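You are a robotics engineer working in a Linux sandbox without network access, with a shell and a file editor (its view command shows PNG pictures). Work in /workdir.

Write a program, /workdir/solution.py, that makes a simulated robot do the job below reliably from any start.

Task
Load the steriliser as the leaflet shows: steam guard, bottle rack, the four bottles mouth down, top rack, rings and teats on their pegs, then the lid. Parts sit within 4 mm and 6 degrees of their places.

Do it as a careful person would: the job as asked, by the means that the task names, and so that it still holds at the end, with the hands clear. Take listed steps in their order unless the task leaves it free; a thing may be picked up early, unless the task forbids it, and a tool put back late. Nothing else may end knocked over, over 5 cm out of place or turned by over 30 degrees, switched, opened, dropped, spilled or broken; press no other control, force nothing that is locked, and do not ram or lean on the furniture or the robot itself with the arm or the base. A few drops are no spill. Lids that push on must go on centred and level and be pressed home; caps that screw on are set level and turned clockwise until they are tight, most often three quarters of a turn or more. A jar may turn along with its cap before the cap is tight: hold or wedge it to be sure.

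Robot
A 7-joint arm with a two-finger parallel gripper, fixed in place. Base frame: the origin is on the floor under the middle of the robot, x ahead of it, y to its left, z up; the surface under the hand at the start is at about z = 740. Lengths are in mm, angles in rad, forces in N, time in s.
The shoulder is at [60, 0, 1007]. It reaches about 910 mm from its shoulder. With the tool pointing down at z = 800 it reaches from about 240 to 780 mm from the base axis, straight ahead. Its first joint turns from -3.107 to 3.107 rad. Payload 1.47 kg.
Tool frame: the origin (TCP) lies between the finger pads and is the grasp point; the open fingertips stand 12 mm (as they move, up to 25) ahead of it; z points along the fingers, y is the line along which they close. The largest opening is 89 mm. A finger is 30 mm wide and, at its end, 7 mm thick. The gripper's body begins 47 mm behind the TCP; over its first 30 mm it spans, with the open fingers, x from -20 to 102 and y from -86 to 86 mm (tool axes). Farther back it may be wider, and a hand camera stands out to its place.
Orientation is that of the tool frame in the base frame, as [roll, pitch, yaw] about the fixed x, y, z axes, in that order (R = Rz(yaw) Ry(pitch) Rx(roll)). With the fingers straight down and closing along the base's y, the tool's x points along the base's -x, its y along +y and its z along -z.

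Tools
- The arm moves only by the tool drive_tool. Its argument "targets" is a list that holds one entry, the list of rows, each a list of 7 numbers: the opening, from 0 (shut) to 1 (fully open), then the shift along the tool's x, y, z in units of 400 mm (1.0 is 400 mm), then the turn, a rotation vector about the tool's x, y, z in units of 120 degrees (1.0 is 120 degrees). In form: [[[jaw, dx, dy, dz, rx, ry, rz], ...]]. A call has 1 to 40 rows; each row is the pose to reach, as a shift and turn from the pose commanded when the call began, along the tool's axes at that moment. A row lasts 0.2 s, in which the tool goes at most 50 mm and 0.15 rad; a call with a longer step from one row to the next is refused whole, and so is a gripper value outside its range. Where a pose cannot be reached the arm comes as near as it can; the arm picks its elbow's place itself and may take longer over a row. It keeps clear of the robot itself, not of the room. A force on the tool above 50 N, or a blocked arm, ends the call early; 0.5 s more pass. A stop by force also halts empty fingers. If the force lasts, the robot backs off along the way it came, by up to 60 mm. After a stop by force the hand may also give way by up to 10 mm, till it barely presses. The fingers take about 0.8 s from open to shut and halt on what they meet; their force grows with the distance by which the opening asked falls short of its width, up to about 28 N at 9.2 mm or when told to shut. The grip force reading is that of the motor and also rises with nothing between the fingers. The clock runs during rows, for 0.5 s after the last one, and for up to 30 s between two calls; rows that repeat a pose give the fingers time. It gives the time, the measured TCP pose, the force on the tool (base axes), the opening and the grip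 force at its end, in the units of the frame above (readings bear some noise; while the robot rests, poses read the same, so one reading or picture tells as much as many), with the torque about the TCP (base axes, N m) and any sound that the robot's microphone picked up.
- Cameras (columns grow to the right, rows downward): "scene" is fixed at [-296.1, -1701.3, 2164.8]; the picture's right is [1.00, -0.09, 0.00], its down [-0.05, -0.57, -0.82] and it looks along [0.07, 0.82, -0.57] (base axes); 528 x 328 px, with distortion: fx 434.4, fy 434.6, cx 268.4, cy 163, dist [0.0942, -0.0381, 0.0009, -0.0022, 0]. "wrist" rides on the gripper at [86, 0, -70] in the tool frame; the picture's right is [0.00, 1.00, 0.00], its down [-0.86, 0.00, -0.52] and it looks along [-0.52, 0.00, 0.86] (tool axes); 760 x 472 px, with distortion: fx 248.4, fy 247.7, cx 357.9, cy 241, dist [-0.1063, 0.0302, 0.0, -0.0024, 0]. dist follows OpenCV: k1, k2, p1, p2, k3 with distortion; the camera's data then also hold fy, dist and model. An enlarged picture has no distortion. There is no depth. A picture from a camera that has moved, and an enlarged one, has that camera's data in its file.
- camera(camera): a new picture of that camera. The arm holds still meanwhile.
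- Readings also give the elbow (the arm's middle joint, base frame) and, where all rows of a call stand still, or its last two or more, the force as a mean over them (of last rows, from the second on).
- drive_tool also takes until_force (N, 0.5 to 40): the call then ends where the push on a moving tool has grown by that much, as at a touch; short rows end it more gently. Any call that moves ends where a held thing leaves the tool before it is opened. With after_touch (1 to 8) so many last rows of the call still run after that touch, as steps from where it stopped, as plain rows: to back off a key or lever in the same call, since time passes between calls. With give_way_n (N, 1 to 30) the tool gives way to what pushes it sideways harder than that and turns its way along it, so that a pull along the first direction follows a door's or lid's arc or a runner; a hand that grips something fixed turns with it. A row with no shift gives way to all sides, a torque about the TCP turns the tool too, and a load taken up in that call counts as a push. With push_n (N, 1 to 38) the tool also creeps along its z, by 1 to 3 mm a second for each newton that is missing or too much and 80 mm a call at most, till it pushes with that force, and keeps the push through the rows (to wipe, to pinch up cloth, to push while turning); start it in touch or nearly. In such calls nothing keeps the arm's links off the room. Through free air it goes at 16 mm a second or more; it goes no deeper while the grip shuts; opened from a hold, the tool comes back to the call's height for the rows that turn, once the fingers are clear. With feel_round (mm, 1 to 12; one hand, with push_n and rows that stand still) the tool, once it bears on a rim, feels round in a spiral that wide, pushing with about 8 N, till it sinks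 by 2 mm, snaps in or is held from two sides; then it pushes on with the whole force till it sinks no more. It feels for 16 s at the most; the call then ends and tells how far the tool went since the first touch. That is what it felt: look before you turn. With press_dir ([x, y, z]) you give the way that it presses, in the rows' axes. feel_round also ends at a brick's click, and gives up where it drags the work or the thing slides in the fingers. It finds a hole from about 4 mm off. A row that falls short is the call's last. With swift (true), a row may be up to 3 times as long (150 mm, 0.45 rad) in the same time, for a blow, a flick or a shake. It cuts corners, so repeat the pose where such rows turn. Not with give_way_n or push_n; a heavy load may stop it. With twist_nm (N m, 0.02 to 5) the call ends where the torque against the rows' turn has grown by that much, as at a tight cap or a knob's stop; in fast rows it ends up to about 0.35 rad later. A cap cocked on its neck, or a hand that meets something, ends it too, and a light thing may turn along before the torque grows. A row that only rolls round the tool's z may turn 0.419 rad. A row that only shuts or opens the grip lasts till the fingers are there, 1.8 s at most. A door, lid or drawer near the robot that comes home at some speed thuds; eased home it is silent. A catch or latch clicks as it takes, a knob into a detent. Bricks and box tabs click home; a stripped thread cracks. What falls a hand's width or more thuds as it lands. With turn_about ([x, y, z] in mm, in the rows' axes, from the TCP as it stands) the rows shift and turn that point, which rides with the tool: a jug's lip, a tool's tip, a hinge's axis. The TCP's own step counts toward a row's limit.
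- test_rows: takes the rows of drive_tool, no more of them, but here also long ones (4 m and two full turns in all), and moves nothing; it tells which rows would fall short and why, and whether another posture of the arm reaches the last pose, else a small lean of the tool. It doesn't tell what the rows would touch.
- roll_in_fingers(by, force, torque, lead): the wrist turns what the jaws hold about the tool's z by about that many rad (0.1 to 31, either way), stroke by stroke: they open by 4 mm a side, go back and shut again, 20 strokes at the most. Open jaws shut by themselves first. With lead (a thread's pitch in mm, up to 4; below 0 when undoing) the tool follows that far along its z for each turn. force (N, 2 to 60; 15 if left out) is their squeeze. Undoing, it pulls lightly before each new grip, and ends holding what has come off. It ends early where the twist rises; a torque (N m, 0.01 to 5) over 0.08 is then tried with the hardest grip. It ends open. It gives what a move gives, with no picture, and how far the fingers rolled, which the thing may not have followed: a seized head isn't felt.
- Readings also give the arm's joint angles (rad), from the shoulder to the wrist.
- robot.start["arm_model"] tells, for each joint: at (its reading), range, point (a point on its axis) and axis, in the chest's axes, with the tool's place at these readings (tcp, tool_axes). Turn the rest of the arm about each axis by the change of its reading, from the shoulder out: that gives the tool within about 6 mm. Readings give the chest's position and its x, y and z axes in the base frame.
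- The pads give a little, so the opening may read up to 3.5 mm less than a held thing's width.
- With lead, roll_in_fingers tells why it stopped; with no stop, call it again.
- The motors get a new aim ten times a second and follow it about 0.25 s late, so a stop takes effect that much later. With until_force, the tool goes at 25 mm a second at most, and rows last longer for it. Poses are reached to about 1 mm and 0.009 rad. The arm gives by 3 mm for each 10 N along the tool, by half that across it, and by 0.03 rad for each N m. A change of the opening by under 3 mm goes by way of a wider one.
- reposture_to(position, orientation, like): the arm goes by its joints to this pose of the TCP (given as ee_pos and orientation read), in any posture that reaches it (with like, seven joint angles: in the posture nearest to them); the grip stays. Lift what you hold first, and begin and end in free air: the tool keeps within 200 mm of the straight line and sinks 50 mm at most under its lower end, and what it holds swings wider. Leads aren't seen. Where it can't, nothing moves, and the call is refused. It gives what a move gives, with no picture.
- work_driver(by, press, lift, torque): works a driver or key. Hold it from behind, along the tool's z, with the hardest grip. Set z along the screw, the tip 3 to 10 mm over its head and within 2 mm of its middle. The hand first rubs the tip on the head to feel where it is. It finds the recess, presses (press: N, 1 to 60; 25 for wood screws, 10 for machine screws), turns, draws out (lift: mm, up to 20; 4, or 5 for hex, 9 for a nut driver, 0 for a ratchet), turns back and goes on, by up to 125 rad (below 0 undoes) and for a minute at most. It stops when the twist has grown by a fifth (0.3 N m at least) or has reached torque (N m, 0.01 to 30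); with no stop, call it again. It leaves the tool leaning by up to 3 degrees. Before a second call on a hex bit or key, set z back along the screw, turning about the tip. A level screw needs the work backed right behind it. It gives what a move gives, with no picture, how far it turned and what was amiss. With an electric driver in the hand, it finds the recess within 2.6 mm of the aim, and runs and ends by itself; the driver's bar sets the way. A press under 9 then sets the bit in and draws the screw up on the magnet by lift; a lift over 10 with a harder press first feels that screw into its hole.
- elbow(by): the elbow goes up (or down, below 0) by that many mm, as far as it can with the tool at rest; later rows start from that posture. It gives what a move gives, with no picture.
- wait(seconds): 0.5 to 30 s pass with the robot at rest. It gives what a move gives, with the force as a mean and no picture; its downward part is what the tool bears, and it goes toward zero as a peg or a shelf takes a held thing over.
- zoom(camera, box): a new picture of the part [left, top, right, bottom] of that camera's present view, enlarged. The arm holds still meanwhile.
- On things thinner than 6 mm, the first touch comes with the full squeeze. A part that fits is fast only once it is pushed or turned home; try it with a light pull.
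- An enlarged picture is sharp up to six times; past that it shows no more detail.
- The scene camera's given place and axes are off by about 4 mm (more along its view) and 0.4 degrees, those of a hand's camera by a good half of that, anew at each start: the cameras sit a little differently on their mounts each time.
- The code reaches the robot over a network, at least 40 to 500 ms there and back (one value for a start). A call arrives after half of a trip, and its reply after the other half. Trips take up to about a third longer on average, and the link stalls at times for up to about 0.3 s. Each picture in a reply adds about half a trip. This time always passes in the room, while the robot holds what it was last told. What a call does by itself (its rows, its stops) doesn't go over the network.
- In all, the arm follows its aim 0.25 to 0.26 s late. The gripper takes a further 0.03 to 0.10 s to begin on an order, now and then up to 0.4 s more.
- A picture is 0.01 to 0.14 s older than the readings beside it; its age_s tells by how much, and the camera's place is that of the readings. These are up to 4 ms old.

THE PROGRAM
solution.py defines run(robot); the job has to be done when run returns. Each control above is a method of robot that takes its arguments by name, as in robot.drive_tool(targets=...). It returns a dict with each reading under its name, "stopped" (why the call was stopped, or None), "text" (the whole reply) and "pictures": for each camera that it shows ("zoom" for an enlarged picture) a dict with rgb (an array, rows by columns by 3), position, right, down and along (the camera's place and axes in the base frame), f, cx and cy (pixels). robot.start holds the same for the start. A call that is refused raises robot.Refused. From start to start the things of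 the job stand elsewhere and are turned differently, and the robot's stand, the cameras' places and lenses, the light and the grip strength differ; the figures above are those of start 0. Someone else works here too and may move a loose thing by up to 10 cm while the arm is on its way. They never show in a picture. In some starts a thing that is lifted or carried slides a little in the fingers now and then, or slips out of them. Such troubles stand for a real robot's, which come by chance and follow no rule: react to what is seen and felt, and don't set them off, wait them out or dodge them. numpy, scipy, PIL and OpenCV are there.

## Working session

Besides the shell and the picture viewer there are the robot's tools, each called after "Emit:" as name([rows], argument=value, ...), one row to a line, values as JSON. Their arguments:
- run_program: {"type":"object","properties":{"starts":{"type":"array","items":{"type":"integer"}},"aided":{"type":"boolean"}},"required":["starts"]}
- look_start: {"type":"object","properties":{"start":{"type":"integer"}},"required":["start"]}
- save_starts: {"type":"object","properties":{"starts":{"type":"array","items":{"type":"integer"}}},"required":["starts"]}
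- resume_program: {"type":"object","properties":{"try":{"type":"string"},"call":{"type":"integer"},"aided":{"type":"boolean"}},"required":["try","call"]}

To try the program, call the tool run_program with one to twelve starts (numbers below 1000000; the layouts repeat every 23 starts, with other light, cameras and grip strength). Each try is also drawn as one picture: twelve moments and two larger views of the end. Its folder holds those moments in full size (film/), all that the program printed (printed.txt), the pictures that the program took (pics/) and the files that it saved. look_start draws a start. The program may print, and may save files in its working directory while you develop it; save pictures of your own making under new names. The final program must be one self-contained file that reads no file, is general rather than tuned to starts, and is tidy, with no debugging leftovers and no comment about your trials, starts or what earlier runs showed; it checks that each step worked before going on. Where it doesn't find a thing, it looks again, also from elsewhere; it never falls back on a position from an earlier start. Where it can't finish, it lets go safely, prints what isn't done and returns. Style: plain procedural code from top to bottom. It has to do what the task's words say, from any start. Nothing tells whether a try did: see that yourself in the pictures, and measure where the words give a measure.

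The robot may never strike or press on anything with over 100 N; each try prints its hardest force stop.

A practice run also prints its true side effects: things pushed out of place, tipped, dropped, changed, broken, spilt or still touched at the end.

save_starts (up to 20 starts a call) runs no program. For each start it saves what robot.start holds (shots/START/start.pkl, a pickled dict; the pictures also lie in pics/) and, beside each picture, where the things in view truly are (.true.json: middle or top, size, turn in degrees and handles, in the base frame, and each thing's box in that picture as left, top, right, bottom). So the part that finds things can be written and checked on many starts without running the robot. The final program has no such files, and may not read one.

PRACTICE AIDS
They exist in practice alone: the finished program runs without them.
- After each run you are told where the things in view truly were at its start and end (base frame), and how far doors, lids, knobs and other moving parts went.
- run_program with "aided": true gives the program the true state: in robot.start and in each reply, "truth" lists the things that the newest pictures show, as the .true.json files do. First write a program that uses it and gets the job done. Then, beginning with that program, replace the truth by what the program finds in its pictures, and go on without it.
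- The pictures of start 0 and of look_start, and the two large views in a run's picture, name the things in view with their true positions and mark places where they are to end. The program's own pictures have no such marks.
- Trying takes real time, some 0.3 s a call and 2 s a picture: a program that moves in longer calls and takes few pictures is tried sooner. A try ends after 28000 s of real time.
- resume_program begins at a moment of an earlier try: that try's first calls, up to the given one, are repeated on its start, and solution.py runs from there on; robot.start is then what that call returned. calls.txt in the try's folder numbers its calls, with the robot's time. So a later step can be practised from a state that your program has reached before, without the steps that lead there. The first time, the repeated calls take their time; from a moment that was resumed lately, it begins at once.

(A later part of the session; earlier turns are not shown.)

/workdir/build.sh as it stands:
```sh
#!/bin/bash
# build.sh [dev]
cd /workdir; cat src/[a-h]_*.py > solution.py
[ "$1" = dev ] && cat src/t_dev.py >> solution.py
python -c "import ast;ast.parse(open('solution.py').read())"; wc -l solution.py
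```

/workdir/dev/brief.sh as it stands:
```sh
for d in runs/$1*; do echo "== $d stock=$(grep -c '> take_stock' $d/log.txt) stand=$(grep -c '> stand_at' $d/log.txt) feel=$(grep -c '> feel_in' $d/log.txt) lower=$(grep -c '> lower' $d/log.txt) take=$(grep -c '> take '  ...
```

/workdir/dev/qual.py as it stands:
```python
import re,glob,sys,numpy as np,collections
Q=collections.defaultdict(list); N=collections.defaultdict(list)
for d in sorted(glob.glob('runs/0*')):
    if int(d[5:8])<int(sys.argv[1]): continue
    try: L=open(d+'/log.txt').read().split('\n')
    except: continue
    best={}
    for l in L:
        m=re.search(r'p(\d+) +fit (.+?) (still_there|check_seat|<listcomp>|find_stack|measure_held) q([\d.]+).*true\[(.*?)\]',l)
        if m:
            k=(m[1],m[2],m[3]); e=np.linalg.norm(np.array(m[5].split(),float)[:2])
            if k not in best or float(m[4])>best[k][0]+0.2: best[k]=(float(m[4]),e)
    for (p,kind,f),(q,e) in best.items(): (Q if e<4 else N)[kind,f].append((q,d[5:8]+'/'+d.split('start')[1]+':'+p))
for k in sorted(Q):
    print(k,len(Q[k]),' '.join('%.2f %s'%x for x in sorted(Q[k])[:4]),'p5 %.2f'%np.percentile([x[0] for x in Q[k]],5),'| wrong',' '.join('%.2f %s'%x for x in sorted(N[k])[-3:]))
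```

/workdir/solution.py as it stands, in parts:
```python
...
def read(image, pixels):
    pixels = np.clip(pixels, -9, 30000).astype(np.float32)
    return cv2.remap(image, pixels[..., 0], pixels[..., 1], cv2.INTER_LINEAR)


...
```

Emit:
run_program(starts=[196,197,199,200,201,202,203,204,205,206,207,213], aided=true)

```text
start 196: the program ran to its end; ended at 930 s after 676 calls; force stops 0; side effects: none; picture: runs/050_start196/film.png
truly, at the start (base frame, mm): steriliser base middle [683.0, 77.0, 769.0], turned -85.0 degrees; steam guard middle [635.0, 306.0, 753.0], turned -147.0 degrees; bottle rack middle [468.0, 287.0, 817.0], turned -90.0 degrees; top rack middle [468.0, 463.0, 761.0], turned -90.0 degrees; steriliser lid middle [653.0, 450.0, 848.0], turned -90.0 degrees; washed bottle middle [431.0, 15.0, 796.0], turned -170.0 degrees; washed ring middle [382.0, -216.0, 750.0], turned -18.0 degrees; washed teat middle [544.0, -428.0, 758.0], turned 72.0 degrees; washed bottle middle [514.0, -109.0, 800.0], turned 25.0 degrees; washed ring middle [502.0, 135.0, 750.0], turned -108.0 degrees; washed teat middle [369.0, -72.0, 758.0], turned -154.0 degrees; washed bottle middle [631.0, -440.0, 796.0], turned 160.0 degrees; washed ring middle [708.0, -74.0, 750.0], turned 23.0 degrees; washed teat middle [444.0, -201.0, 762.0], turned 32.0 degrees; washed bottle middle [792.0, -335.0, 796.0], turned 180.0 degrees; washed ring middle [722.0, -194.0, 750.0], turned 132.0 degrees
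truly, at the end (base frame, mm): steriliser base middle [683.0, 77.0, 769.0], turned -85.0 degrees; bottle rack middle [683.0, 76.0, 863.0], turned -85.0 degrees; top rack middle [683.0, 76.0, 929.0], turned -176.0 degrees; steriliser lid middle [684.0, 76.0, 894.0], turned -85.0 degrees; washed bottle middle [729.0, 37.0, 851.0], turned -172.0 degrees; washed ring middle [725.0, 125.0, 926.0], turned -43.0 degrees; washed teat middle [679.0, 130.0, 934.0], turned 123.0 degrees; washed ring middle [638.0, 26.0, 926.0], turned 172.0 degrees; washed teat middle [739.0, 79.0, 934.0], turned -54.0 degrees; washed bottle middle [645.0, 30.0, 851.0], turned -111.0 degrees; washed ring middle [732.0, 33.0, 926.0], turned 69.0 degrees; washed teat middle [628.0, 73.0, 934.0], turned 150.0 degrees; washed bottle middle [639.0, 115.0, 851.0], turned -170.0 degrees; washed ring middle [632.0, 119.0, 926.0], turned 111.0 degrees; washed teat middle [687.0, 20.0, 934.0], turned -81.0 degrees

start 197: the program ran to its end; ended at 766 s after 634 calls; force stops 0; side effects: none; picture: runs/050_start197/film.png
truly, at the start (base frame, mm): steriliser base middle [385.0, 489.0, 769.0], turned -55.0 degrees; steam guard middle [275.0, 627.0, 753.0], turned 26.0 degrees; bottle rack middle [128.0, 534.0, 817.0], turned -45.0 degrees; top rack middle [4.0, 658.0, 761.0], turned -45.0 degrees; steriliser lid middle [144.0, 780.0, 848.0], turned -45.0 degrees; washed bottle middle [598.0, 117.0, 800.0], turned -112.0 degrees; washed ring middle [432.0, 265.0, 754.0], turned 41.0 degrees; washed bottle middle [761.0, 366.0, 796.0], turned 140.0 degrees; washed ring middle [225.0, 364.0, 750.0], turned -179.0 degrees; washed teat middle [320.0, 193.0, 758.0],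 turned -138.0 degrees; washed bottle middle [537.0, 203.0, 800.0], turned -93.0 degrees; washed ring middle [270.0, 290.0, 750.0], turned 142.0 degrees; washed teat middle [506.0, 122.0, 762.0], turned 93.0 degrees; washed bottle middle [824.0, 172.0, 796.0], turned 150.0 degrees; washed ring middle [572.0, 435.0, 750.0], turned -99.0 degrees; washed teat middle [570.0, 286.0, 762.0], turned 79.0 degrees
truly, at the end (base frame, mm): steriliser base middle [385.0, 489.0, 769.0], turned -55.0 degrees; bottle rack middle [385.0, 489.0, 863.0], turned -55.0 degrees; top rack middle [385.0, 489.0, 929.0], turned -146.0 degrees; steriliser lid middle [387.0, 489.0, 894.0], turned -55.0 degrees; washed ring middle [398.0, 554.0, 926.0], turned 63.0 degrees; washed teat middle [416.0, 443.0, 934.0], turned 170.0 degrees; washed bottle middle [443.0, 478.0, 851.0], turned -126.0 degrees; washed ring middle [320.0, 501.0, 926.0], turned 167.0 degrees; washed teat middle [356.0, 534.0, 934.0], turned -127.0 degrees; washed bottle middle [376.0, 430.0, 851.0], turned -41.0 degrees; washed ring middle [451.0, 476.0, 926.0], turned 153.0 degrees; washed teat middle [431.0, 520.0, 934.0], turned -173.0 degrees; washed bottle middle [326.0, 500.0, 851.0], turned 154.0 degrees; washed ring middle [373.0, 423.0, 926.0], turned -89.0 degrees; washed teat middle [340.0, 459.0, 934.0], turned 120.0 degrees

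start 199: the program ran to its end; ended at 1011 s after 660 calls; force stops 0; side effects: none; picture: runs/050_start199/film.png
truly, at the start (base frame, mm): steriliser base middle [361.0, 389.0, 769.0], turned -45.0 degrees; steam guard middle [304.0, 611.0, 753.0], turned 3.0 degrees; bottle rack middle [121.0, 458.0, 817.0], turned -50.0 degrees; top rack middle [7.0, 592.0, 761.0], turned -50.0 degrees; steriliser lid middle [156.0, 702.0, 848.0], turned -50.0 degrees; washed bottle middle [479.0, 491.0, 796.0], turned 16.0 degrees; washed ring middle [494.0, 258.0, 754.0], turned 3.0 degrees; washed teat middle [329.0, 245.0, 758.0], turned 129.0 degrees; washed bottle middle [626.0, 226.0, 800.0], turned -51.0 degrees; washed ring middle [663.0, 346.0, 750.0], turned 86.0 degrees; washed teat middle [265.0, 205.0, 758.0], turned 157.0 degrees; washed bottle middle [730.0, 262.0, 796.0], turned -133.0 degrees; washed ring middle [366.0, 108.0, 750.0], turned 68.0 degrees; washed bottle middle [775.0, 81.0, 796.0], turned 83.0 degrees; washed ring middle [581.0, -87.0, 750.0], turned -169.0 degrees; washed teat middle [434.0, 175.0, 762.0], turned 150.0 degrees
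truly, at the end (base frame, mm): steriliser base middle [361.0, 389.0, 769.0], turned -45.0 degrees; bottle rack middle [360.0, 389.0, 863.0], turned -45.0 degrees; top rack middle [359.0, 389.0, 929.0], turned -45.0 degrees; steriliser lid middle [362.0, 389.0, 894.0], turned -45.0 degrees; washed bottle middle [419.0, 388.0, 851.0], turned 13.0 degrees; washed ring middle [359.0, 456.0, 926.0], turned 115.0 degrees; washed teat middle [320.0, 428.0, 934.0], turned -79.0 degrees; washed ring middle [359.0, 323.0, 926.0], turned 71.0 degrees; washed teat middle [320.0, 351.0, 934.0], turned 147.0 degrees; washed bottle middle [300.0, 389.0, 851.0], turned -131.0 degrees; washed ring middle [293.0, 389.0, 926.0], turned 113.0 degrees; washed teat middle [398.0, 350.0, 934.0], turned -121.0 degrees; washed bottle middle [358.0, 330.0, 851.0], turned 170.0 degrees; washed ring middle [425.0, 389.0, 926.0], turned -74.0 degrees; washed teat middle [398.0, 429.0, 934.0], turned -110.0 degrees

start 200: the program ran to its end; ended at 802 s after 635 calls; force stops 0; side effects: none; picture: runs/050_start200/film.png
truly, at the start (base frame, mm): steriliser base middle [572.0, 71.0, 769.0], turned 165.0 degrees; steam guard middle [656.0, 253.0, 753.0], turned 57.0 degrees; bottle rack middle [418.0, 287.0, 817.0], turned -90.0 degrees; top rack middle [418.0, 463.0, 761.0], turned -90.0 degrees; steriliser lid middle [603.0, 450.0, 848.0], turned -90.0 degrees; washed bottle middle [717.0, -284.0, 796.0], turned 180.0 degrees; washed ring middle [347.0, 0.0, 750.0], turned 7.0 degrees; washed teat middle [336.0, -114.0, 758.0], turned 75.0 degrees; washed bottle middle [589.0, -217.0, 800.0], turned -115.0 degrees; washed ring middle [599.0, -142.0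, 754.0], turned -166.0 degrees; washed teat middle [677.0, -183.0, 758.0], turned -155.0 degrees; washed bottle middle [412.0, 77.0, 796.0], turned 6.0 degrees; washed ring middle [492.0, -478.0, 750.0], turned 24.0 degrees; washed teat middle [512.0, -244.0, 762.0], turned 92.0 degrees; washed bottle middle [763.0, -395.0, 796.0], turned 87.0 degrees; washed ring middle [406.0, -194.0, 754.0], turned -81.0 degrees
truly, at the end (base frame, mm): steriliser base middle [572.0, 71.0, 769.0], turned 165.0 degrees; bottle rack middle [571.0, 71.0, 863.0], turned -105.0 degrees; top rack middle [571.0, 71.0, 929.0], turned 165.0 degrees; steriliser lid middle [572.0, 72.0, 894.0], turned -105.0 degrees; washed bottle middle [599.0, 20.0, 851.0], turned 171.0 degrees; washed ring middle [538.0, 129.0, 926.0], turned 33.0 degrees; washed teat middle [518.0, 86.0, 934.0], turned 175.0 degrees; washed ring middle [513.0, 39.0, 926.0], turned -20.0 degrees; washed teat middle [624.0, 57.0, 934.0], turned -104.0 degrees; washed ring middle [628.0, 104.0, 926.0], turned 20.0 degrees; washed teat middle [587.0, 124.0, 934.0], turned 113.0 degrees; washed bottle middle [518.0, 41.0, 851.0], turned 156.0 degrees; washed ring middle [604.0, 13.0, 926.0], turned -67.0 degrees; washed teat middle [557.0, 18.0, 934.0], turned -168.0 degrees

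start 201: the program ran to its end; ended at 860 s after 746 calls; force stops 0; side effects: none; picture: runs/050_start201/film.png
truly, at the start (base frame, mm): steriliser base middle [465.0, 269.0, 769.0], turned -83.0 degrees; steam guard middle [564.0, 493.0, 753.0], turned -93.0 degrees; bottle rack middle [368.0, 487.0, 817.0], turned -90.0 degrees; top rack middle [368.0, 663.0, 761.0], turned -90.0 degrees; steriliser lid middle [553.0, 650.0, 848.0], turned -90.0 degrees; washed bottle middle [298.0, -4.0, 796.0], turned 102.0 degrees; washed ring middle [626.0, 6.0, 750.0], turned 76.0 degrees; washed teat middle [632.0, 116.0, 758.0], turned 134.0 degrees; washed bottle middle [622.0, 188.0, 796.0], turned 168.0 degrees; washed ring middle [660.0, -258.0, 750.0], turned -67.0 degrees; washed teat middle [322.0, 249.0, 758.0], turned -7.0 degrees; washed bottle middle [269.0, 92.0, 796.0], turned 42.0 degrees; washed ring middle [410.0, -134.0, 754.0], turned -4.0 degrees; washed teat middle [670.0, -125.0, 758.0], turned -58.0 degrees; washed bottle middle [415.0, -299.0, 796.0], turned 112.0 degrees; washed ring middle [436.0, 11.0, 754.0], turned 172.0 degrees
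truly, at the end (base frame, mm): steriliser base middle [465.0, 269.0, 769.0], turned -83.0 degrees; bottle rack middle [466.0, 270.0, 863.0], turned -173.0 degrees; top rack middle [466.0, 270.0, 929.0], turned -174.0 degrees; steriliser lid middle [466.0, 270.0, 894.0], turned -84.0 degrees; washed ring middle [424.0, 217.0, 926.0], turned 78.0 degrees; washed teat middle [411.0, 264.0, 934.0], turned -165.0 degrees; washed bottle middle [430.0, 224.0, 851.0], turned -178.0 degrees; washed ring middle [507.0, 322.0, 926.0], turned -73.0 degrees; washed teat middle [520.0, 276.0, 934.0], turned 41.0 degrees; washed ring middle [415.0, 312.0, 926.0], turned 127.0 degrees; washed teat middle [462.0, 325.0, 934.0], turned -32.0 degrees; washed bottle middle [512.0, 233.0, 851.0], turned 154.0 degrees; washed ring middle [518.0, 229.0, 926.0], turned -146.0 degrees; washed teat middle [472.0, 216.0, 934.0], turned 35.0 degrees

start 202: the program ran to its end; ended at 990 s after 654 calls; force stops 0; side effects: none; picture: runs/050_start202/film.png
truly, at the start (base frame, mm): steriliser base middle [571.0, 68.0, 769.0], turned -102.0 degrees; steam guard middle [632.0, 261.0, 753.0], turned -122.0 degrees; bottle rack middle [417.0, 288.0, 817.0], turned -90.0 degrees; top rack middle [419.0, 464.0, 761.0], turned -90.0 degrees; steriliser lid middle [604.0, 450.0, 848.0], turned -90.0 degrees; washed bottle middle [408.0, -109.0, 800.0], turned 12.0 degrees; washed ring middle [316.0, -77.0, 750.0], turned 55.0 degrees; washed teat middle [354.0, -193.0, 758.0], turned -152.0 degrees; washed bottle middle [694.0, -288.0, 796.0], turned 164.0 degrees; washed ring middle [365.0, 133.0, 750.0], turned -170.0 degrees; washed teat middle [353.0,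 -273.0, 758.0], turned 83.0 degrees; washed bottle middle [688.0, -92.0, 796.0], turned -160.0 degrees; washed ring middle [329.0, -405.0, 750.0], turned -16.0 degrees; washed teat middle [495.0, -252.0, 762.0], turned -76.0 degrees; washed bottle middle [552.0, -499.0, 796.0], turned -4.0 degrees; washed ring middle [542.0, -188.0, 754.0], turned -159.0 degrees
truly, at the end (base frame, mm): steriliser base middle [571.0, 68.0, 769.0], turned -102.0 degrees; bottle rack middle [570.0, 68.0, 863.0], turned -102.0 degrees; top rack middle [570.0, 68.0, 929.0], turned 169.0 degrees; steriliser lid middle [572.0, 69.0, 894.0], turned -102.0 degrees; washed bottle middle [521.0, 35.0, 851.0], turned 56.0 degrees; washed ring middle [533.0, 123.0, 926.0], turned 104.0 degrees; washed teat middle [579.0, 122.0, 934.0], turned -115.0 degrees; washed ring middle [515.0, 31.0, 926.0], turned 119.0 degrees; washed teat middle [516.0, 80.0, 934.0], turned -160.0 degrees; washed ring middle [607.0, 14.0, 926.0], turned 28.0 degrees; washed teat middle [561.0, 14.0, 934.0], turned -45.0 degrees; washed bottle middle [603.0, 19.0, 851.0], turned 15.0 degrees; washed ring middle [625.0, 107.0, 926.0], turned 128.0 degrees; washed teat middle [625.0, 59.0, 934.0], turned 91.0 degrees

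start 203: the program ran to its end; ended at 689 s after 607 calls; force stops 0; side effects: none; picture: runs/050_start203/film.png
truly, at the start (base frame, mm): steriliser base middle [332.0, 360.0, 769.0], turned 65.0 degrees; steam guard middle [302.0, 631.0, 753.0], turned 33.0 degrees; bottle rack middle [128.0, 463.0, 817.0], turned -45.0 degrees; top rack middle [4.0, 588.0, 761.0], turned -45.0 degrees; steriliser lid middle [144.0, 709.0, 848.0], turned -45.0 degrees; washed bottle middle [214.0, 233.0, 796.0], turned 170.0 degrees; washed ring middle [433.0, 498.0, 750.0], turned -106.0 degrees; washed teat middle [444.0, 257.0, 762.0], turned -22.0 degrees; washed bottle middle [410.0, 70.0, 796.0], turned -108.0 degrees; washed ring middle [455.0, 8.0, 750.0], turned 34.0 degrees; washed teat middle [629.0, 311.0, 758.0], turned -15.0 degrees; washed bottle middle [560.0, 388.0, 796.0], turned 109.0 degrees; washed ring middle [681.0, -7.0, 750.0], turned -75.0 degrees; washed teat middle [761.0, 65.0, 758.0], turned 165.0 degrees; washed bottle middle [512.0, 86.0, 800.0], turned 120.0 degrees; washed ring middle [455.0, 150.0, 754.0], turned -8.0 degrees
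truly, at the end (base frame, mm): steriliser base middle [332.0, 360.0, 769.0], turned 65.0 degrees; bottle rack middle [332.0, 360.0, 863.0], turned -26.0 degrees; top rack middle [333.0, 360.0, 929.0], turned 154.0 degrees; steriliser lid middle [332.0, 359.0, 894.0], turned -25.0 degrees; washed bottle middle [351.0, 303.0, 851.0], turned -84.0 degrees; washed ring middle [396.0, 381.0, 926.0], turned -120.0 degrees; washed teat middle [357.0, 409.0, 934.0], turned -31.0 degrees; washed bottle middle [276.0, 340.0, 851.0], turned -67.0 degrees; washed ring middle [311.0, 422.0, 926.0], turned 21.0 degrees; washed teat middle [284.0, 385.0, 934.0], turned 18.0 degrees; washed bottle middle [388.0, 379.0, 851.0], turned 125.0 degrees; washed ring middle [354.0, 296.0, 926.0], turned -34.0 degrees; washed teat middle [308.0, 311.0, 934.0], turned -148.0 degrees; washed ring middle [270.0, 339.0, 926.0], turned 68.0 degrees; washed teat middle [383.0, 336.0, 934.0], turned -26.0 degrees

start 204: the program ran to its end; ended at 836 s after 689 calls; force stops 0; side effects: none; picture: runs/050_start204/film.png
truly, at the start (base frame, mm): steriliser base middle [530.0, 215.0, 769.0], turned -89.0 degrees; steam guard middle [676.0, 174.0, 749.0], turned 3.0 degrees; bottle rack middle [408.0, 434.0, 817.0], turned -93.0 degrees; top rack middle [418.0, 609.0, 761.0], turned -93.0 degrees; steriliser lid middle [602.0, 586.0, 848.0], turned -93.0 degrees; washed bottle middle [421.0, -93.0, 800.0], turned 7.0 degrees; washed ring middle [659.0, -39.0, 750.0], turned -95.0 degrees; washed teat middle [394.0, 294.0, 758.0], turned -68.0 degrees; washed bottle middle [415.0, 19.0, 800.0], turned 148.0 degrees; washed ring middle [337.0, 198.0, 750.0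], turned 153.0 degrees; washed bottle middle [591.0, -154.0, 800.0], turned -89.0 degrees; washed ring middle [560.0, -320.0, 750.0], turned 34.0 degrees; washed teat middle [320.0, -187.0, 758.0], turned 117.0 degrees; washed bottle middle [342.0, -67.0, 796.0], turned 103.0 degrees; washed ring middle [739.0, -137.0, 750.0], turned 19.0 degrees; washed teat middle [589.0, -71.0, 762.0], turned -151.0 degrees
truly, at the end (base frame, mm): steriliser base middle [530.0, 215.0, 769.0], turned -89.0 degrees; bottle rack middle [530.0, 215.0, 863.0], turned -179.0 degrees; top rack middle [530.0, 215.0, 929.0], turned -178.0 degrees; steriliser lid middle [531.0, 216.0, 894.0], turned -179.0 degrees; washed bottle middle [489.0, 172.0, 851.0], turned 62.0 degrees; washed ring middle [576.0, 264.0, 926.0], turned -130.0 degrees; washed teat middle [533.0, 161.0, 934.0], turned 161.0 degrees; washed ring middle [485.0, 166.0, 926.0], turned 52.0 degrees; washed teat middle [530.0, 269.0, 934.0], turned -18.0 degrees; washed ring middle [579.0, 168.0, 926.0], turned 108.0 degrees; washed teat middle [587.0, 217.0, 934.0], turned -134.0 degrees; washed bottle middle [574.0, 173.0, 851.0], turned 74.0 degrees; washed ring middle [482.0, 262.0, 926.0], turned 63.0 degrees; washed teat middle [476.0, 215.0, 934.0], turned 24.0 degrees

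start 205: the program ran to its end; ended at 923 s after 675 calls; force stops 0; side effects: none; picture: runs/050_start205/film.png
truly, at the start (base frame, mm): steriliser base middle [487.0, 158.0, 769.0], turned 89.0 degrees; steam guard middle [531.0, 349.0, 753.0], turned 73.0 degrees; bottle rack middle [359.0, 398.0, 817.0], turned -94.0 degrees; top rack middle [370.0, 574.0, 761.0], turned -94.0 degrees; steriliser lid middle [554.0, 549.0, 848.0], turned -94.0 degrees; washed bottle middle [322.0, 100.0, 796.0], turned -99.0 degrees; washed ring middle [651.0, 43.0, 750.0], turned 41.0 degrees; washed teat middle [474.0, -353.0, 758.0], turned -61.0 degrees; washed bottle middle [279.0, -82.0, 796.0], turned 10.0 degrees; washed ring middle [629.0, -318.0, 750.0], turned 34.0 degrees; washed teat middle [355.0, 232.0, 758.0], turned 180.0 degrees; washed bottle middle [617.0, -99.0, 796.0], turned 49.0 degrees; washed ring middle [521.0, -200.0, 754.0], turned -41.0 degrees; washed teat middle [287.0, -352.0, 758.0], turned 46.0 degrees; washed bottle middle [651.0, -181.0, 796.0], turned 169.0 degrees; washed ring middle [409.0, -42.0, 754.0], turned 112.0 degrees
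truly, at the end (base frame, mm): steriliser base middle [487.0, 158.0, 769.0], turned 89.0 degrees; bottle rack middle [488.0, 159.0, 863.0], turned 179.0 degrees; top rack middle [488.0, 159.0, 929.0], turned 179.0 degrees; steriliser lid middle [488.0, 160.0, 894.0], turned -91.0 degrees; washed bottle middle [447.0, 118.0, 851.0], turned -76.0 degrees; washed ring middle [440.0, 207.0, 926.0], turned 141.0 degrees; washed teat middle [489.0, 214.0, 934.0], turned -1.0 degrees; washed bottle middle [530.0, 117.0, 851.0], turned 27.0 degrees; washed ring middle [534.0, 206.0, 926.0], turned 22.0 degrees; washed teat middle [487.0, 105.0, 934.0], turned -175.0 degrees; washed bottle middle [447.0, 201.0, 851.0], turned 48.0 degrees; washed ring middle [535.0, 112.0, 926.0], turned 103.0 degrees; washed teat middle [544.0, 158.0, 934.0], turned 173.0 degrees; washed ring middle [440.0, 113.0, 926.0], turned 82.0 degrees; washed teat middle [433.0, 160.0, 934.0], turned 61.0 degrees

start 206: the program ran to its end; ended at 953 s after 688 calls; force stops 0; side effects: none; picture: runs/050_start206/film.png
truly, at the start (base frame, mm): steriliser base middle [450.0, 352.0, 769.0], turned -41.0 degrees; steam guard middle [405.0, 523.0, 753.0], turned 114.0 degrees; bottle rack middle [234.0, 428.0, 817.0], turned -45.0 degrees; top rack middle [110.0, 552.0, 761.0], turned -45.0 degrees; steriliser lid middle [250.0, 674.0, 848.0], turned -45.0 degrees; washed bottle middle [715.0, 324.0, 796.0], turned -71.0 degrees; washed ring middle [445.0, 105.0, 750.0], turned 79.0 degrees; washed bottle middle [555.0, 228.0, 800.0], turned 72.0 degrees; washed ring middle [701.0, 1.0, 754.0], turned 142.0 degrees; washed bottle middle [701.0, 166.0, 800.0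], turned 111.0 degrees; washed ring middle [564.0, 470.0, 750.0], turned 152.0 degrees; washed bottle middle [876.0, 178.0, 796.0], turned -79.0 degrees; washed ring middle [503.0, 44.0, 750.0], turned 123.0 degrees; rack tray middle [240.0, 559.0, 746.0], turned -45.0 degrees
truly, at the end (base frame, mm): steriliser base middle [450.0, 352.0, 769.0], turned -41.0 degrees; bottle rack middle [451.0, 352.0, 863.0], turned -41.0 degrees; top rack middle [451.0, 352.0, 929.0], turned -130.0 degrees; steriliser lid middle [450.0, 351.0, 894.0], turned -41.0 degrees; washed bottle middle [511.0, 358.0, 851.0], turned -94.0 degrees; washed ring middle [446.0, 417.0, 926.0], turned 45.0 degrees; washed teat middle [410.0, 389.0, 934.0], turned -56.0 degrees; washed bottle middle [393.0, 348.0, 851.0], turned 85.0 degrees; washed ring middle [518.0, 357.0, 926.0], turned -132.0 degrees; washed teat middle [492.0, 316.0, 934.0], turned -160.0 degrees; washed ring middle [385.0, 346.0, 926.0], turned -158.0 degrees; washed teat middle [486.0, 394.0, 934.0], turned -124.0 degrees; washed bottle middle [456.0, 293.0, 851.0], turned 6.0 degrees; washed ring middle [457.0, 287.0, 926.0], turned 160.0 degrees; washed teat middle [416.0, 310.0, 934.0], turned 87.0 degrees

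start 207: the program ran to its end; ended at 801 s after 696 calls; force stops 0; side effects: none; picture: runs/050_start207/film.png
truly, at the start (base frame, mm): steriliser base middle [518.0, 214.0, 769.0], turned -86.0 degrees; steam guard middle [618.0, 390.0, 753.0], turned -120.0 degrees; bottle rack middle [405.0, 453.0, 817.0], turned -95.0 degrees; top rack middle [422.0, 628.0, 761.0], turned -95.0 degrees; steriliser lid middle [605.0, 598.0, 848.0], turned -95.0 degrees; washed bottle middle [689.0, 119.0, 796.0], turned 105.0 degrees; washed ring middle [693.0, -35.0, 750.0], turned -51.0 degrees; washed teat middle [318.0, -83.0, 758.0], turned -100.0 degrees; washed bottle middle [510.0, -135.0, 800.0], turned 153.0 degrees; washed ring middle [347.0, 141.0, 750.0], turned 79.0 degrees; washed teat middle [327.0, -142.0, 758.0], turned -65.0 degrees; washed bottle middle [472.0, -330.0, 796.0], turned 151.0 degrees; washed ring middle [687.0, -297.0, 750.0], turned 135.0 degrees; washed teat middle [722.0, -111.0, 758.0], turned 143.0 degrees; washed bottle middle [340.0, -1.0, 796.0], turned -113.0 degrees; washed ring middle [725.0, -202.0, 750.0], turned 128.0 degrees
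truly, at the end (base frame, mm): steriliser base middle [518.0, 214.0, 769.0], turned -86.0 degrees; bottle rack middle [517.0, 214.0, 863.0], turned -176.0 degrees; top rack middle [517.0, 215.0, 929.0], turned -175.0 degrees; steriliser lid middle [519.0, 214.0, 894.0], turned -86.0 degrees; washed bottle middle [561.0, 176.0, 851.0], turned 66.0 degrees; washed ring middle [465.0, 257.0, 926.0], turned 8.0 degrees; washed teat middle [523.0, 161.0, 934.0], turned -107.0 degrees; washed ring middle [567.0, 172.0, 926.0], turned 48.0 degrees; washed teat middle [462.0, 211.0, 934.0], turned 55.0 degrees; washed bottle middle [478.0, 169.0, 851.0], turned -125.0 degrees; washed ring middle [474.0, 164.0, 926.0], turned -161.0 degrees; washed teat middle [572.0, 219.0, 934.0], turned -122.0 degrees; washed ring middle [560.0, 265.0, 926.0], turned 108.0 degrees; washed teat middle [512.0, 271.0, 934.0], turned -31.0 degrees

start 213: the program ran to its end; ended at 716 s after 624 calls; force stops 0; side effects: none; picture: runs/050_start213/film.png
truly, at the start (base frame, mm): steriliser base middle [379.0, 450.0, 769.0], turned -131.0 degrees; steam guard middle [303.0, 676.0, 753.0], turned 133.0 degrees; bottle rack middle [128.0, 534.0, 817.0], turned -45.0 degrees; top rack middle [4.0, 658.0, 761.0], turned -45.0 degrees; steriliser lid middle [144.0, 780.0, 848.0], turned -45.0 degrees; washed bottle middle [563.0, 494.0, 796.0], turned 51.0 degrees; washed ring middle [652.0, 367.0, 750.0], turned 85.0 degrees; washed bottle middle [296.0, 306.0, 796.0], turned 122.0 degrees; washed ring middle [658.0, 163.0, 754.0], turned -48.0 degrees; washed teat middle [419.0, 303.0, 762.0], turned -127.0 degrees; washed bottle middle [752.0, 145.0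, 796.0], turned 166.0 degrees; washed ring middle [673.0, -6.0, 750.0], turned -65.0 degrees; washed teat middle [458.0, 264.0, 762.0], turned 174.0 degrees; washed bottle middle [800.0, 348.0, 796.0], turned 73.0 degrees; washed ring middle [541.0, 338.0, 754.0], turned -46.0 degrees; washed teat middle [487.0, 84.0, 758.0], turned -1.0 degrees
truly, at the end (base frame, mm): steriliser base middle [379.0, 450.0, 769.0], turned -131.0 degrees; bottle rack middle [378.0, 449.0, 863.0], turned -41.0 degrees; top rack middle [377.0, 450.0, 929.0], turned -41.0 degrees; steriliser lid middle [379.0, 451.0, 894.0], turned -41.0 degrees; washed bottle middle [438.0, 454.0, 851.0], turned 11.0 degrees; washed ring middle [372.0, 516.0, 926.0], turned 87.0 degrees; washed teat middle [335.0, 486.0, 934.0], turned 120.0 degrees; washed bottle middle [319.0, 445.0, 851.0], turned 105.0 degrees; washed ring middle [311.0, 444.0, 926.0], turned -88.0 degrees; washed teat middle [412.0, 492.0, 934.0], turned 36.0 degrees; washed ring middle [383.0, 384.0, 926.0], turned -46.0 degrees; washed teat middle [341.0, 408.0, 934.0], turned -89.0 degrees; washed bottle middle [382.0, 390.0, 851.0], turned 147.0 degrees; washed ring middle [443.0, 455.0, 926.0], turned -105.0 degrees; washed teat middle [420.0, 415.0, 934.0], turned 30.0 degrees
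```

```bash
cd /workdir; bash dev/brief.sh 050; ./build.sh
```

```text
== runs/050_start196 stock=2 stand=0 feel=0 lower=16 take=17
 384 #273 p57    fit top rack still_there q0.23 d [-0.  -0.1 -0. ] [-0.1 -0.1 -0.1] true[ -0.3 -51.2   0.4] tilt 0
 386 #274 p57  < take False F [0.0, 0.0, -0.2] op 51.3
 386 #274 p57  > straighten_arm 
 386 #275 p57  TEXT drive_tool  181.5, 1170.6] out of reach, approached as far as the arm can: row 7 (row 7: the arm is stretched; short by 11.0 mm an
 390 #276 p57  SHORT [ 469.   463.4 1130. ] time_s: 389.7 | ee_pos: [468.0, 463.0, 1118.4] | orientation: [-3.142, -0.003, 1.566] | wrist_force: [0.5,
== runs/050_start197 stock=1 stand=0 feel=0 lower=16 take=16
== runs/050_start199 stock=2 stand=0 feel=0 lower=16 take=17
 453 #289 p64    fit ring still_there q0.00 d [0. 0. 0.] [0. 0. 0.] true[ 51.8 -54.1  -1.1] tilt 0
 456 #290 p64  < take False F [-0.6, -0.6, 0.0] op 72.4
== runs/050_start200 stock=1 stand=1 feel=0 lower=17 take=17
== runs/050_start201 stock=2 stand=0 feel=0 lower=16 take=17
  40 #32  p8   > calibrate 
  48 #34  p8   SHORT [ 431.8  250.2 1065.3] time_s: 47.6 | ee_pos: [440.9, 251.6, 1064.7] | orientation: [3.14, -0.539, 0.59] | wrist_force: [0.1, 0.5
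 387 #327 p63    fit ring still_there q0.00 d [0. 0. 0.] [0. 0. 0.] true[ 16.9 -77.2  -0.5] tilt 0
 388 #328 p63  < take False F [0.4, -0.1, -0.3] op 88.4
== runs/050_start202 stock=1 stand=0 feel=1 lower=16 take=16
== runs/050_start203 stock=1 stand=0 feel=0 lower=16 take=16
== runs/050_start204 stock=1 stand=0 feel=0 lower=16 take=16
== runs/050_start205 stock=1 stand=0 feel=0 lower=16 take=16
== runs/050_start206 stock=1 stand=0 feel=0 lower=16 take=16
== runs/050_start207 stock=1 stand=0 feel=0 lower=16 take=16
== runs/050_start213 stock=1 stand=0 feel=0 lower=16 take=16
1512 solution.py
```

```bash
cd /workdir; export OMP_NUM_THREADS=1; grep -B14 -A8 '> feel_in' runs/050_start202/log.txt | cut -c1-140; python dev/qual.py 49 | cut -c1-170; python -m pyflakes solution.py 2>&1 | head; python - <<'E'
import ast,re
s=open('solution.py').read(); t=ast.parse(s)
names=[n.name for n in t.body if isinstance(n,ast.FunctionDef)]+[x.id for n in t.body if isinstance(n,ast.Assign) for x in n.targets if isinstance(x,ast.Name)]
print('unused:',[n for n in names if len(re.findall(r'\b'+n+r'\b',s))<2]); print(re.findall(r'open\(|pickle|truth|print\(',s))
E
```

```text
 435 #285 p56    fit top rack still_there q1.00 d [ 0.9 -0.8 -0.2] [0. 0. 0.] true[ 0.1 -0.1  0.2] tilt 0
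 439 #288 p57    fit top rack still_there q1.00 d [0.2 0.3 0.3] [0.  0.  0.1] true[-0.1 -0.4 -0.1] tilt 0
 450 #296 p58    fit top rack still_there q0.96 d [-0.1 -0.  -0. ] [ 0.   0.  -0.1] true[-0.  -0.4 -0.1] tilt 0
 458 #302 p59    fit top rack measure_held q0.96 d [0.5 0.6 0.1] [-0.1  0.3  0.1] true[-0.5 -0.9  0.3] tilt 0
 458 #302 p59  < take True F [-0.1, 0.0, -0.5] op 21.7
 458 #302 p59  > put top rack[418.7 464.2 769.7]
 465 #305 p60    fit base find_stack q0.91 d [ 0.3  0.1 -0. ] [0. 0. 0.] true[-0.4 -0.4  3.9] tilt 0
 465 #305 p60    fit base find_stack q0.90 d [ 0.3  0.1 -0. ] [0. 0. 0.] true[-0.4 -0.4  3.9] tilt 0
 469 #308 p61    fit top rack measure_held q0.90 d [-0.   0.2 -6.8] [-0.1  0.3 -0.2] true[-0.2  0.  -0.6] tilt 0
 469 #308 p61    fit top rack measure_held q0.89 d [-0.   0.2 -1.8] [-0.1  0.3 -0.2] true[-0.2  0.  -0.6] tilt 0
 469 #308 p61    fit top rack measure_held q0.89 d [-0.   0.2  3.2] [-0.1  0.3 -0.2] true[-0.2  0.  -0.6] tilt 0
 469 #308 p61    fit top rack measure_held q0.89 d [-0.   0.2  8.2] [-0.1  0.3 -0.2] true[-0.2  0.  -0.6] tilt 0
 477 #314 p61  > lower 
 478 #315 p61  < lower 20.468799319296295 F [0.0, 0.2, -0.7] op 21.7
 478 #315 p61  > feel_in 
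 498 #317 p61  < feel_in None F [4.9, -4.3, 6.2] op 21.7
 498 #317 p61  < put True F [4.9, -4.3, 6.2] op 21.7
 498 #317 p61  > let_go 
 504 #320 p61  < let_go None F [-0.3, 0.4, 0.0] op 30.4
 504 #320 p61  > check_seat top rack[568.5  68.5 913. ]
 507 #323 p62    fit top rack check_seat q1.00 d [ 1.7 -0.1  0. ] [0.  0.  0.8] true[-0.1 -0.4  0.2] tilt 0
 507 #323 p62    fit top rack check_seat q1.00 d [ 1.7 -0.2  0.3] [-0.1  0.1  0.9] true[-0.2 -0.3 -0.2] tilt 0
 507 #323 p62  < check_seat True F [0.0, -0.6, 0.2] op 88.9
('base', 'find_stack') 168 0.76 050/199:60 0.78 049/183:46 0.81 049/186:60 0.81 050/201:39 p5 0.87 | wrong 
('bottle', 'check_seat') 96 0.74 049/183:41 0.75 050/203:41 0.76 050/199:55 0.77 049/178:55 p5 0.78 | wrong 
('bottle', 'measure_held') 192 0.56 050/202:54 0.66 050/196:54 0.68 049/191:40 0.69 049/184:54 p5 0.72 | wrong 
('bottle', 'still_there') 288 0.69 049/178:50 0.71 049/183:44 0.71 049/190:51 0.71 050/213:51 p5 0.79 | wrong 
('guard', 'check_seat') 24 0.84 050/205:20 0.98 050/207:20 0.99 049/179:20 0.99 049/183:20 p5 0.98 | wrong 
('guard', 'measure_held') 48 0.92 050/204:17 0.94 049/181:17 0.95 050/204:19 0.98 050/202:17 p5 0.96 | wrong 
('guard', 'still_there') 72 0.71 050/204:15 0.75 050/204:14 0.84 049/183:16 0.85 050/203:14 p5 0.85 | wrong 
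('lid', 'check_seat') 24 0.74 049/181:124 0.74 050/196:135 0.75 050/204:124 0.76 049/179:139 p5 0.74 | wrong 
('lid', 'measure_held') 48 0.59 049/182:123 0.62 049/191:123 0.67 049/177:127 0.69 049/178:123 p5 0.68 | wrong 
('lid', 'still_there') 72 0.76 049/182:121 0.77 049/186:121 0.77 050/203:121 0.80 049/179:135 p5 0.80 | wrong 
('rack', 'check_seat') 24 0.74 049/186:27 0.80 050/205:27 0.83 050/203:27 0.87 049/187:27 p5 0.80 | wrong 
('rack', 'measure_held') 48 0.72 050/201:24 0.76 049/178:24 0.76 050/205:24 0.78 049/184:24 p5 0.77 | wrong 
('rack', 'still_there') 72 0.92 050/205:22 0.93 049/179:22 0.93 050/207:22 0.94 049/179:21 p5 0.94 | wrong 
('ring', 'check_seat') 96 0.89 049/182:76 0.93 050/206:90 0.94 049/177:76 0.94 049/191:76 p5 0.95 | wrong 
('ring', 'measure_held') 194 0.88 050/205:87 0.91 049/183:68 0.91 049/191:68 0.92 050/213:87 p5 0.96 | wrong 
('ring', 'still_there') 305 0.00 049/190:108 0.00 049/190:72 0.00 049/190:94 0.66 050/213:79 p5 0.87 | wrong 0.00 049/179:64 0.00 050/199:64 0.00 050/201:63
('teat', 'check_seat') 80 0.99 050/202:97 1.00 049/177:101 1.00 049/177:115 1.00 049/177:122 p5 1.00 | wrong 1.00 050/203:111 1.00 050/205:104 1.00 050/207:111
('teat', 'measure_held') 161 0.80 049/186:94 0.96 049/186:108 0.96 049/186:115 0.98 049/190:151 p5 0.99 | wrong 1.00 050/205:103 1.00 050/207:108 1.00 050/207:110
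('teat', 'still_there') 243 0.75 050/213:105 0.80 049/178:100 0.80 049/178:99 0.81 049/178:98 p5 0.86 | wrong 1.00 050/207:105 1.00 050/207:106 1.00 050/207:107
('top rack', 'check_seat') 24 0.91 050/207:62 0.97 049/187:62 0.98 049/182:62 0.99 049/179:62 p5 0.97 | wrong 
('top rack', 'find_stack') 192 0.66 050/197:116 0.67 050/204:109 0.68 050/197:88 0.69 050/200:92 p5 0.71 | wrong 
('top rack', 'measure_held') 48 0.80 049/187:61 0.81 049/178:59 0.83 049/186:61 0.83 049/191:61 p5 0.83 | wrong 
('top rack', 'still_there') 73 0.76 050/205:57 0.77 050/205:58 0.83 050/205:56 0.91 049/179:58 p5 0.92 | wrong 0.22 050/196:57
python3.13: No module named pyflakes
unused: ['run']
['open(', 'open(', 'open(', 'print(', 'print(']
```

```bash
cd /workdir; ./build.sh; cmp solution.py solution_050.py && echo same; cat dev/proof.py
```

```text
1512 solution.py
same
# proof.py BATCH [start:guard,bottles ...] -> view/a.png: the check of the guard and the view of the four bottles
import sys,glob,os,cv2,numpy as np
over={a.split(':')[0]:list(map(int,a.split(':')[1].split(','))) for a in sys.argv[2:]}
ims=[]
for d in sorted(glob.glob('runs/'+sys.argv[1]+'_*')):
    F=sorted(glob.glob(d+'/pics/*_zoom.png'),key=lambda f:int(os.path.basename(f).split('_')[0])); s=d.split('start')[1]
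    for i in over.get(s,(20,60)):
        im=cv2.resize(np.clip(cv2.imread(F[i])*1.2,0,255).astype(np.uint8),(300,186),interpolation=cv2.INTER_AREA); cv2.putText(im,'%s:%d'%(s,i),(4,18),0,0.6,(0,255,255),2); ims.append(im)
while len(ims)%6: ims.append(ims[0]*0)
cv2.imwrite('view/a.png',np.vstack([np.hstack(ims[i:i+6]) for i in range(0,len(ims),6)]))
```

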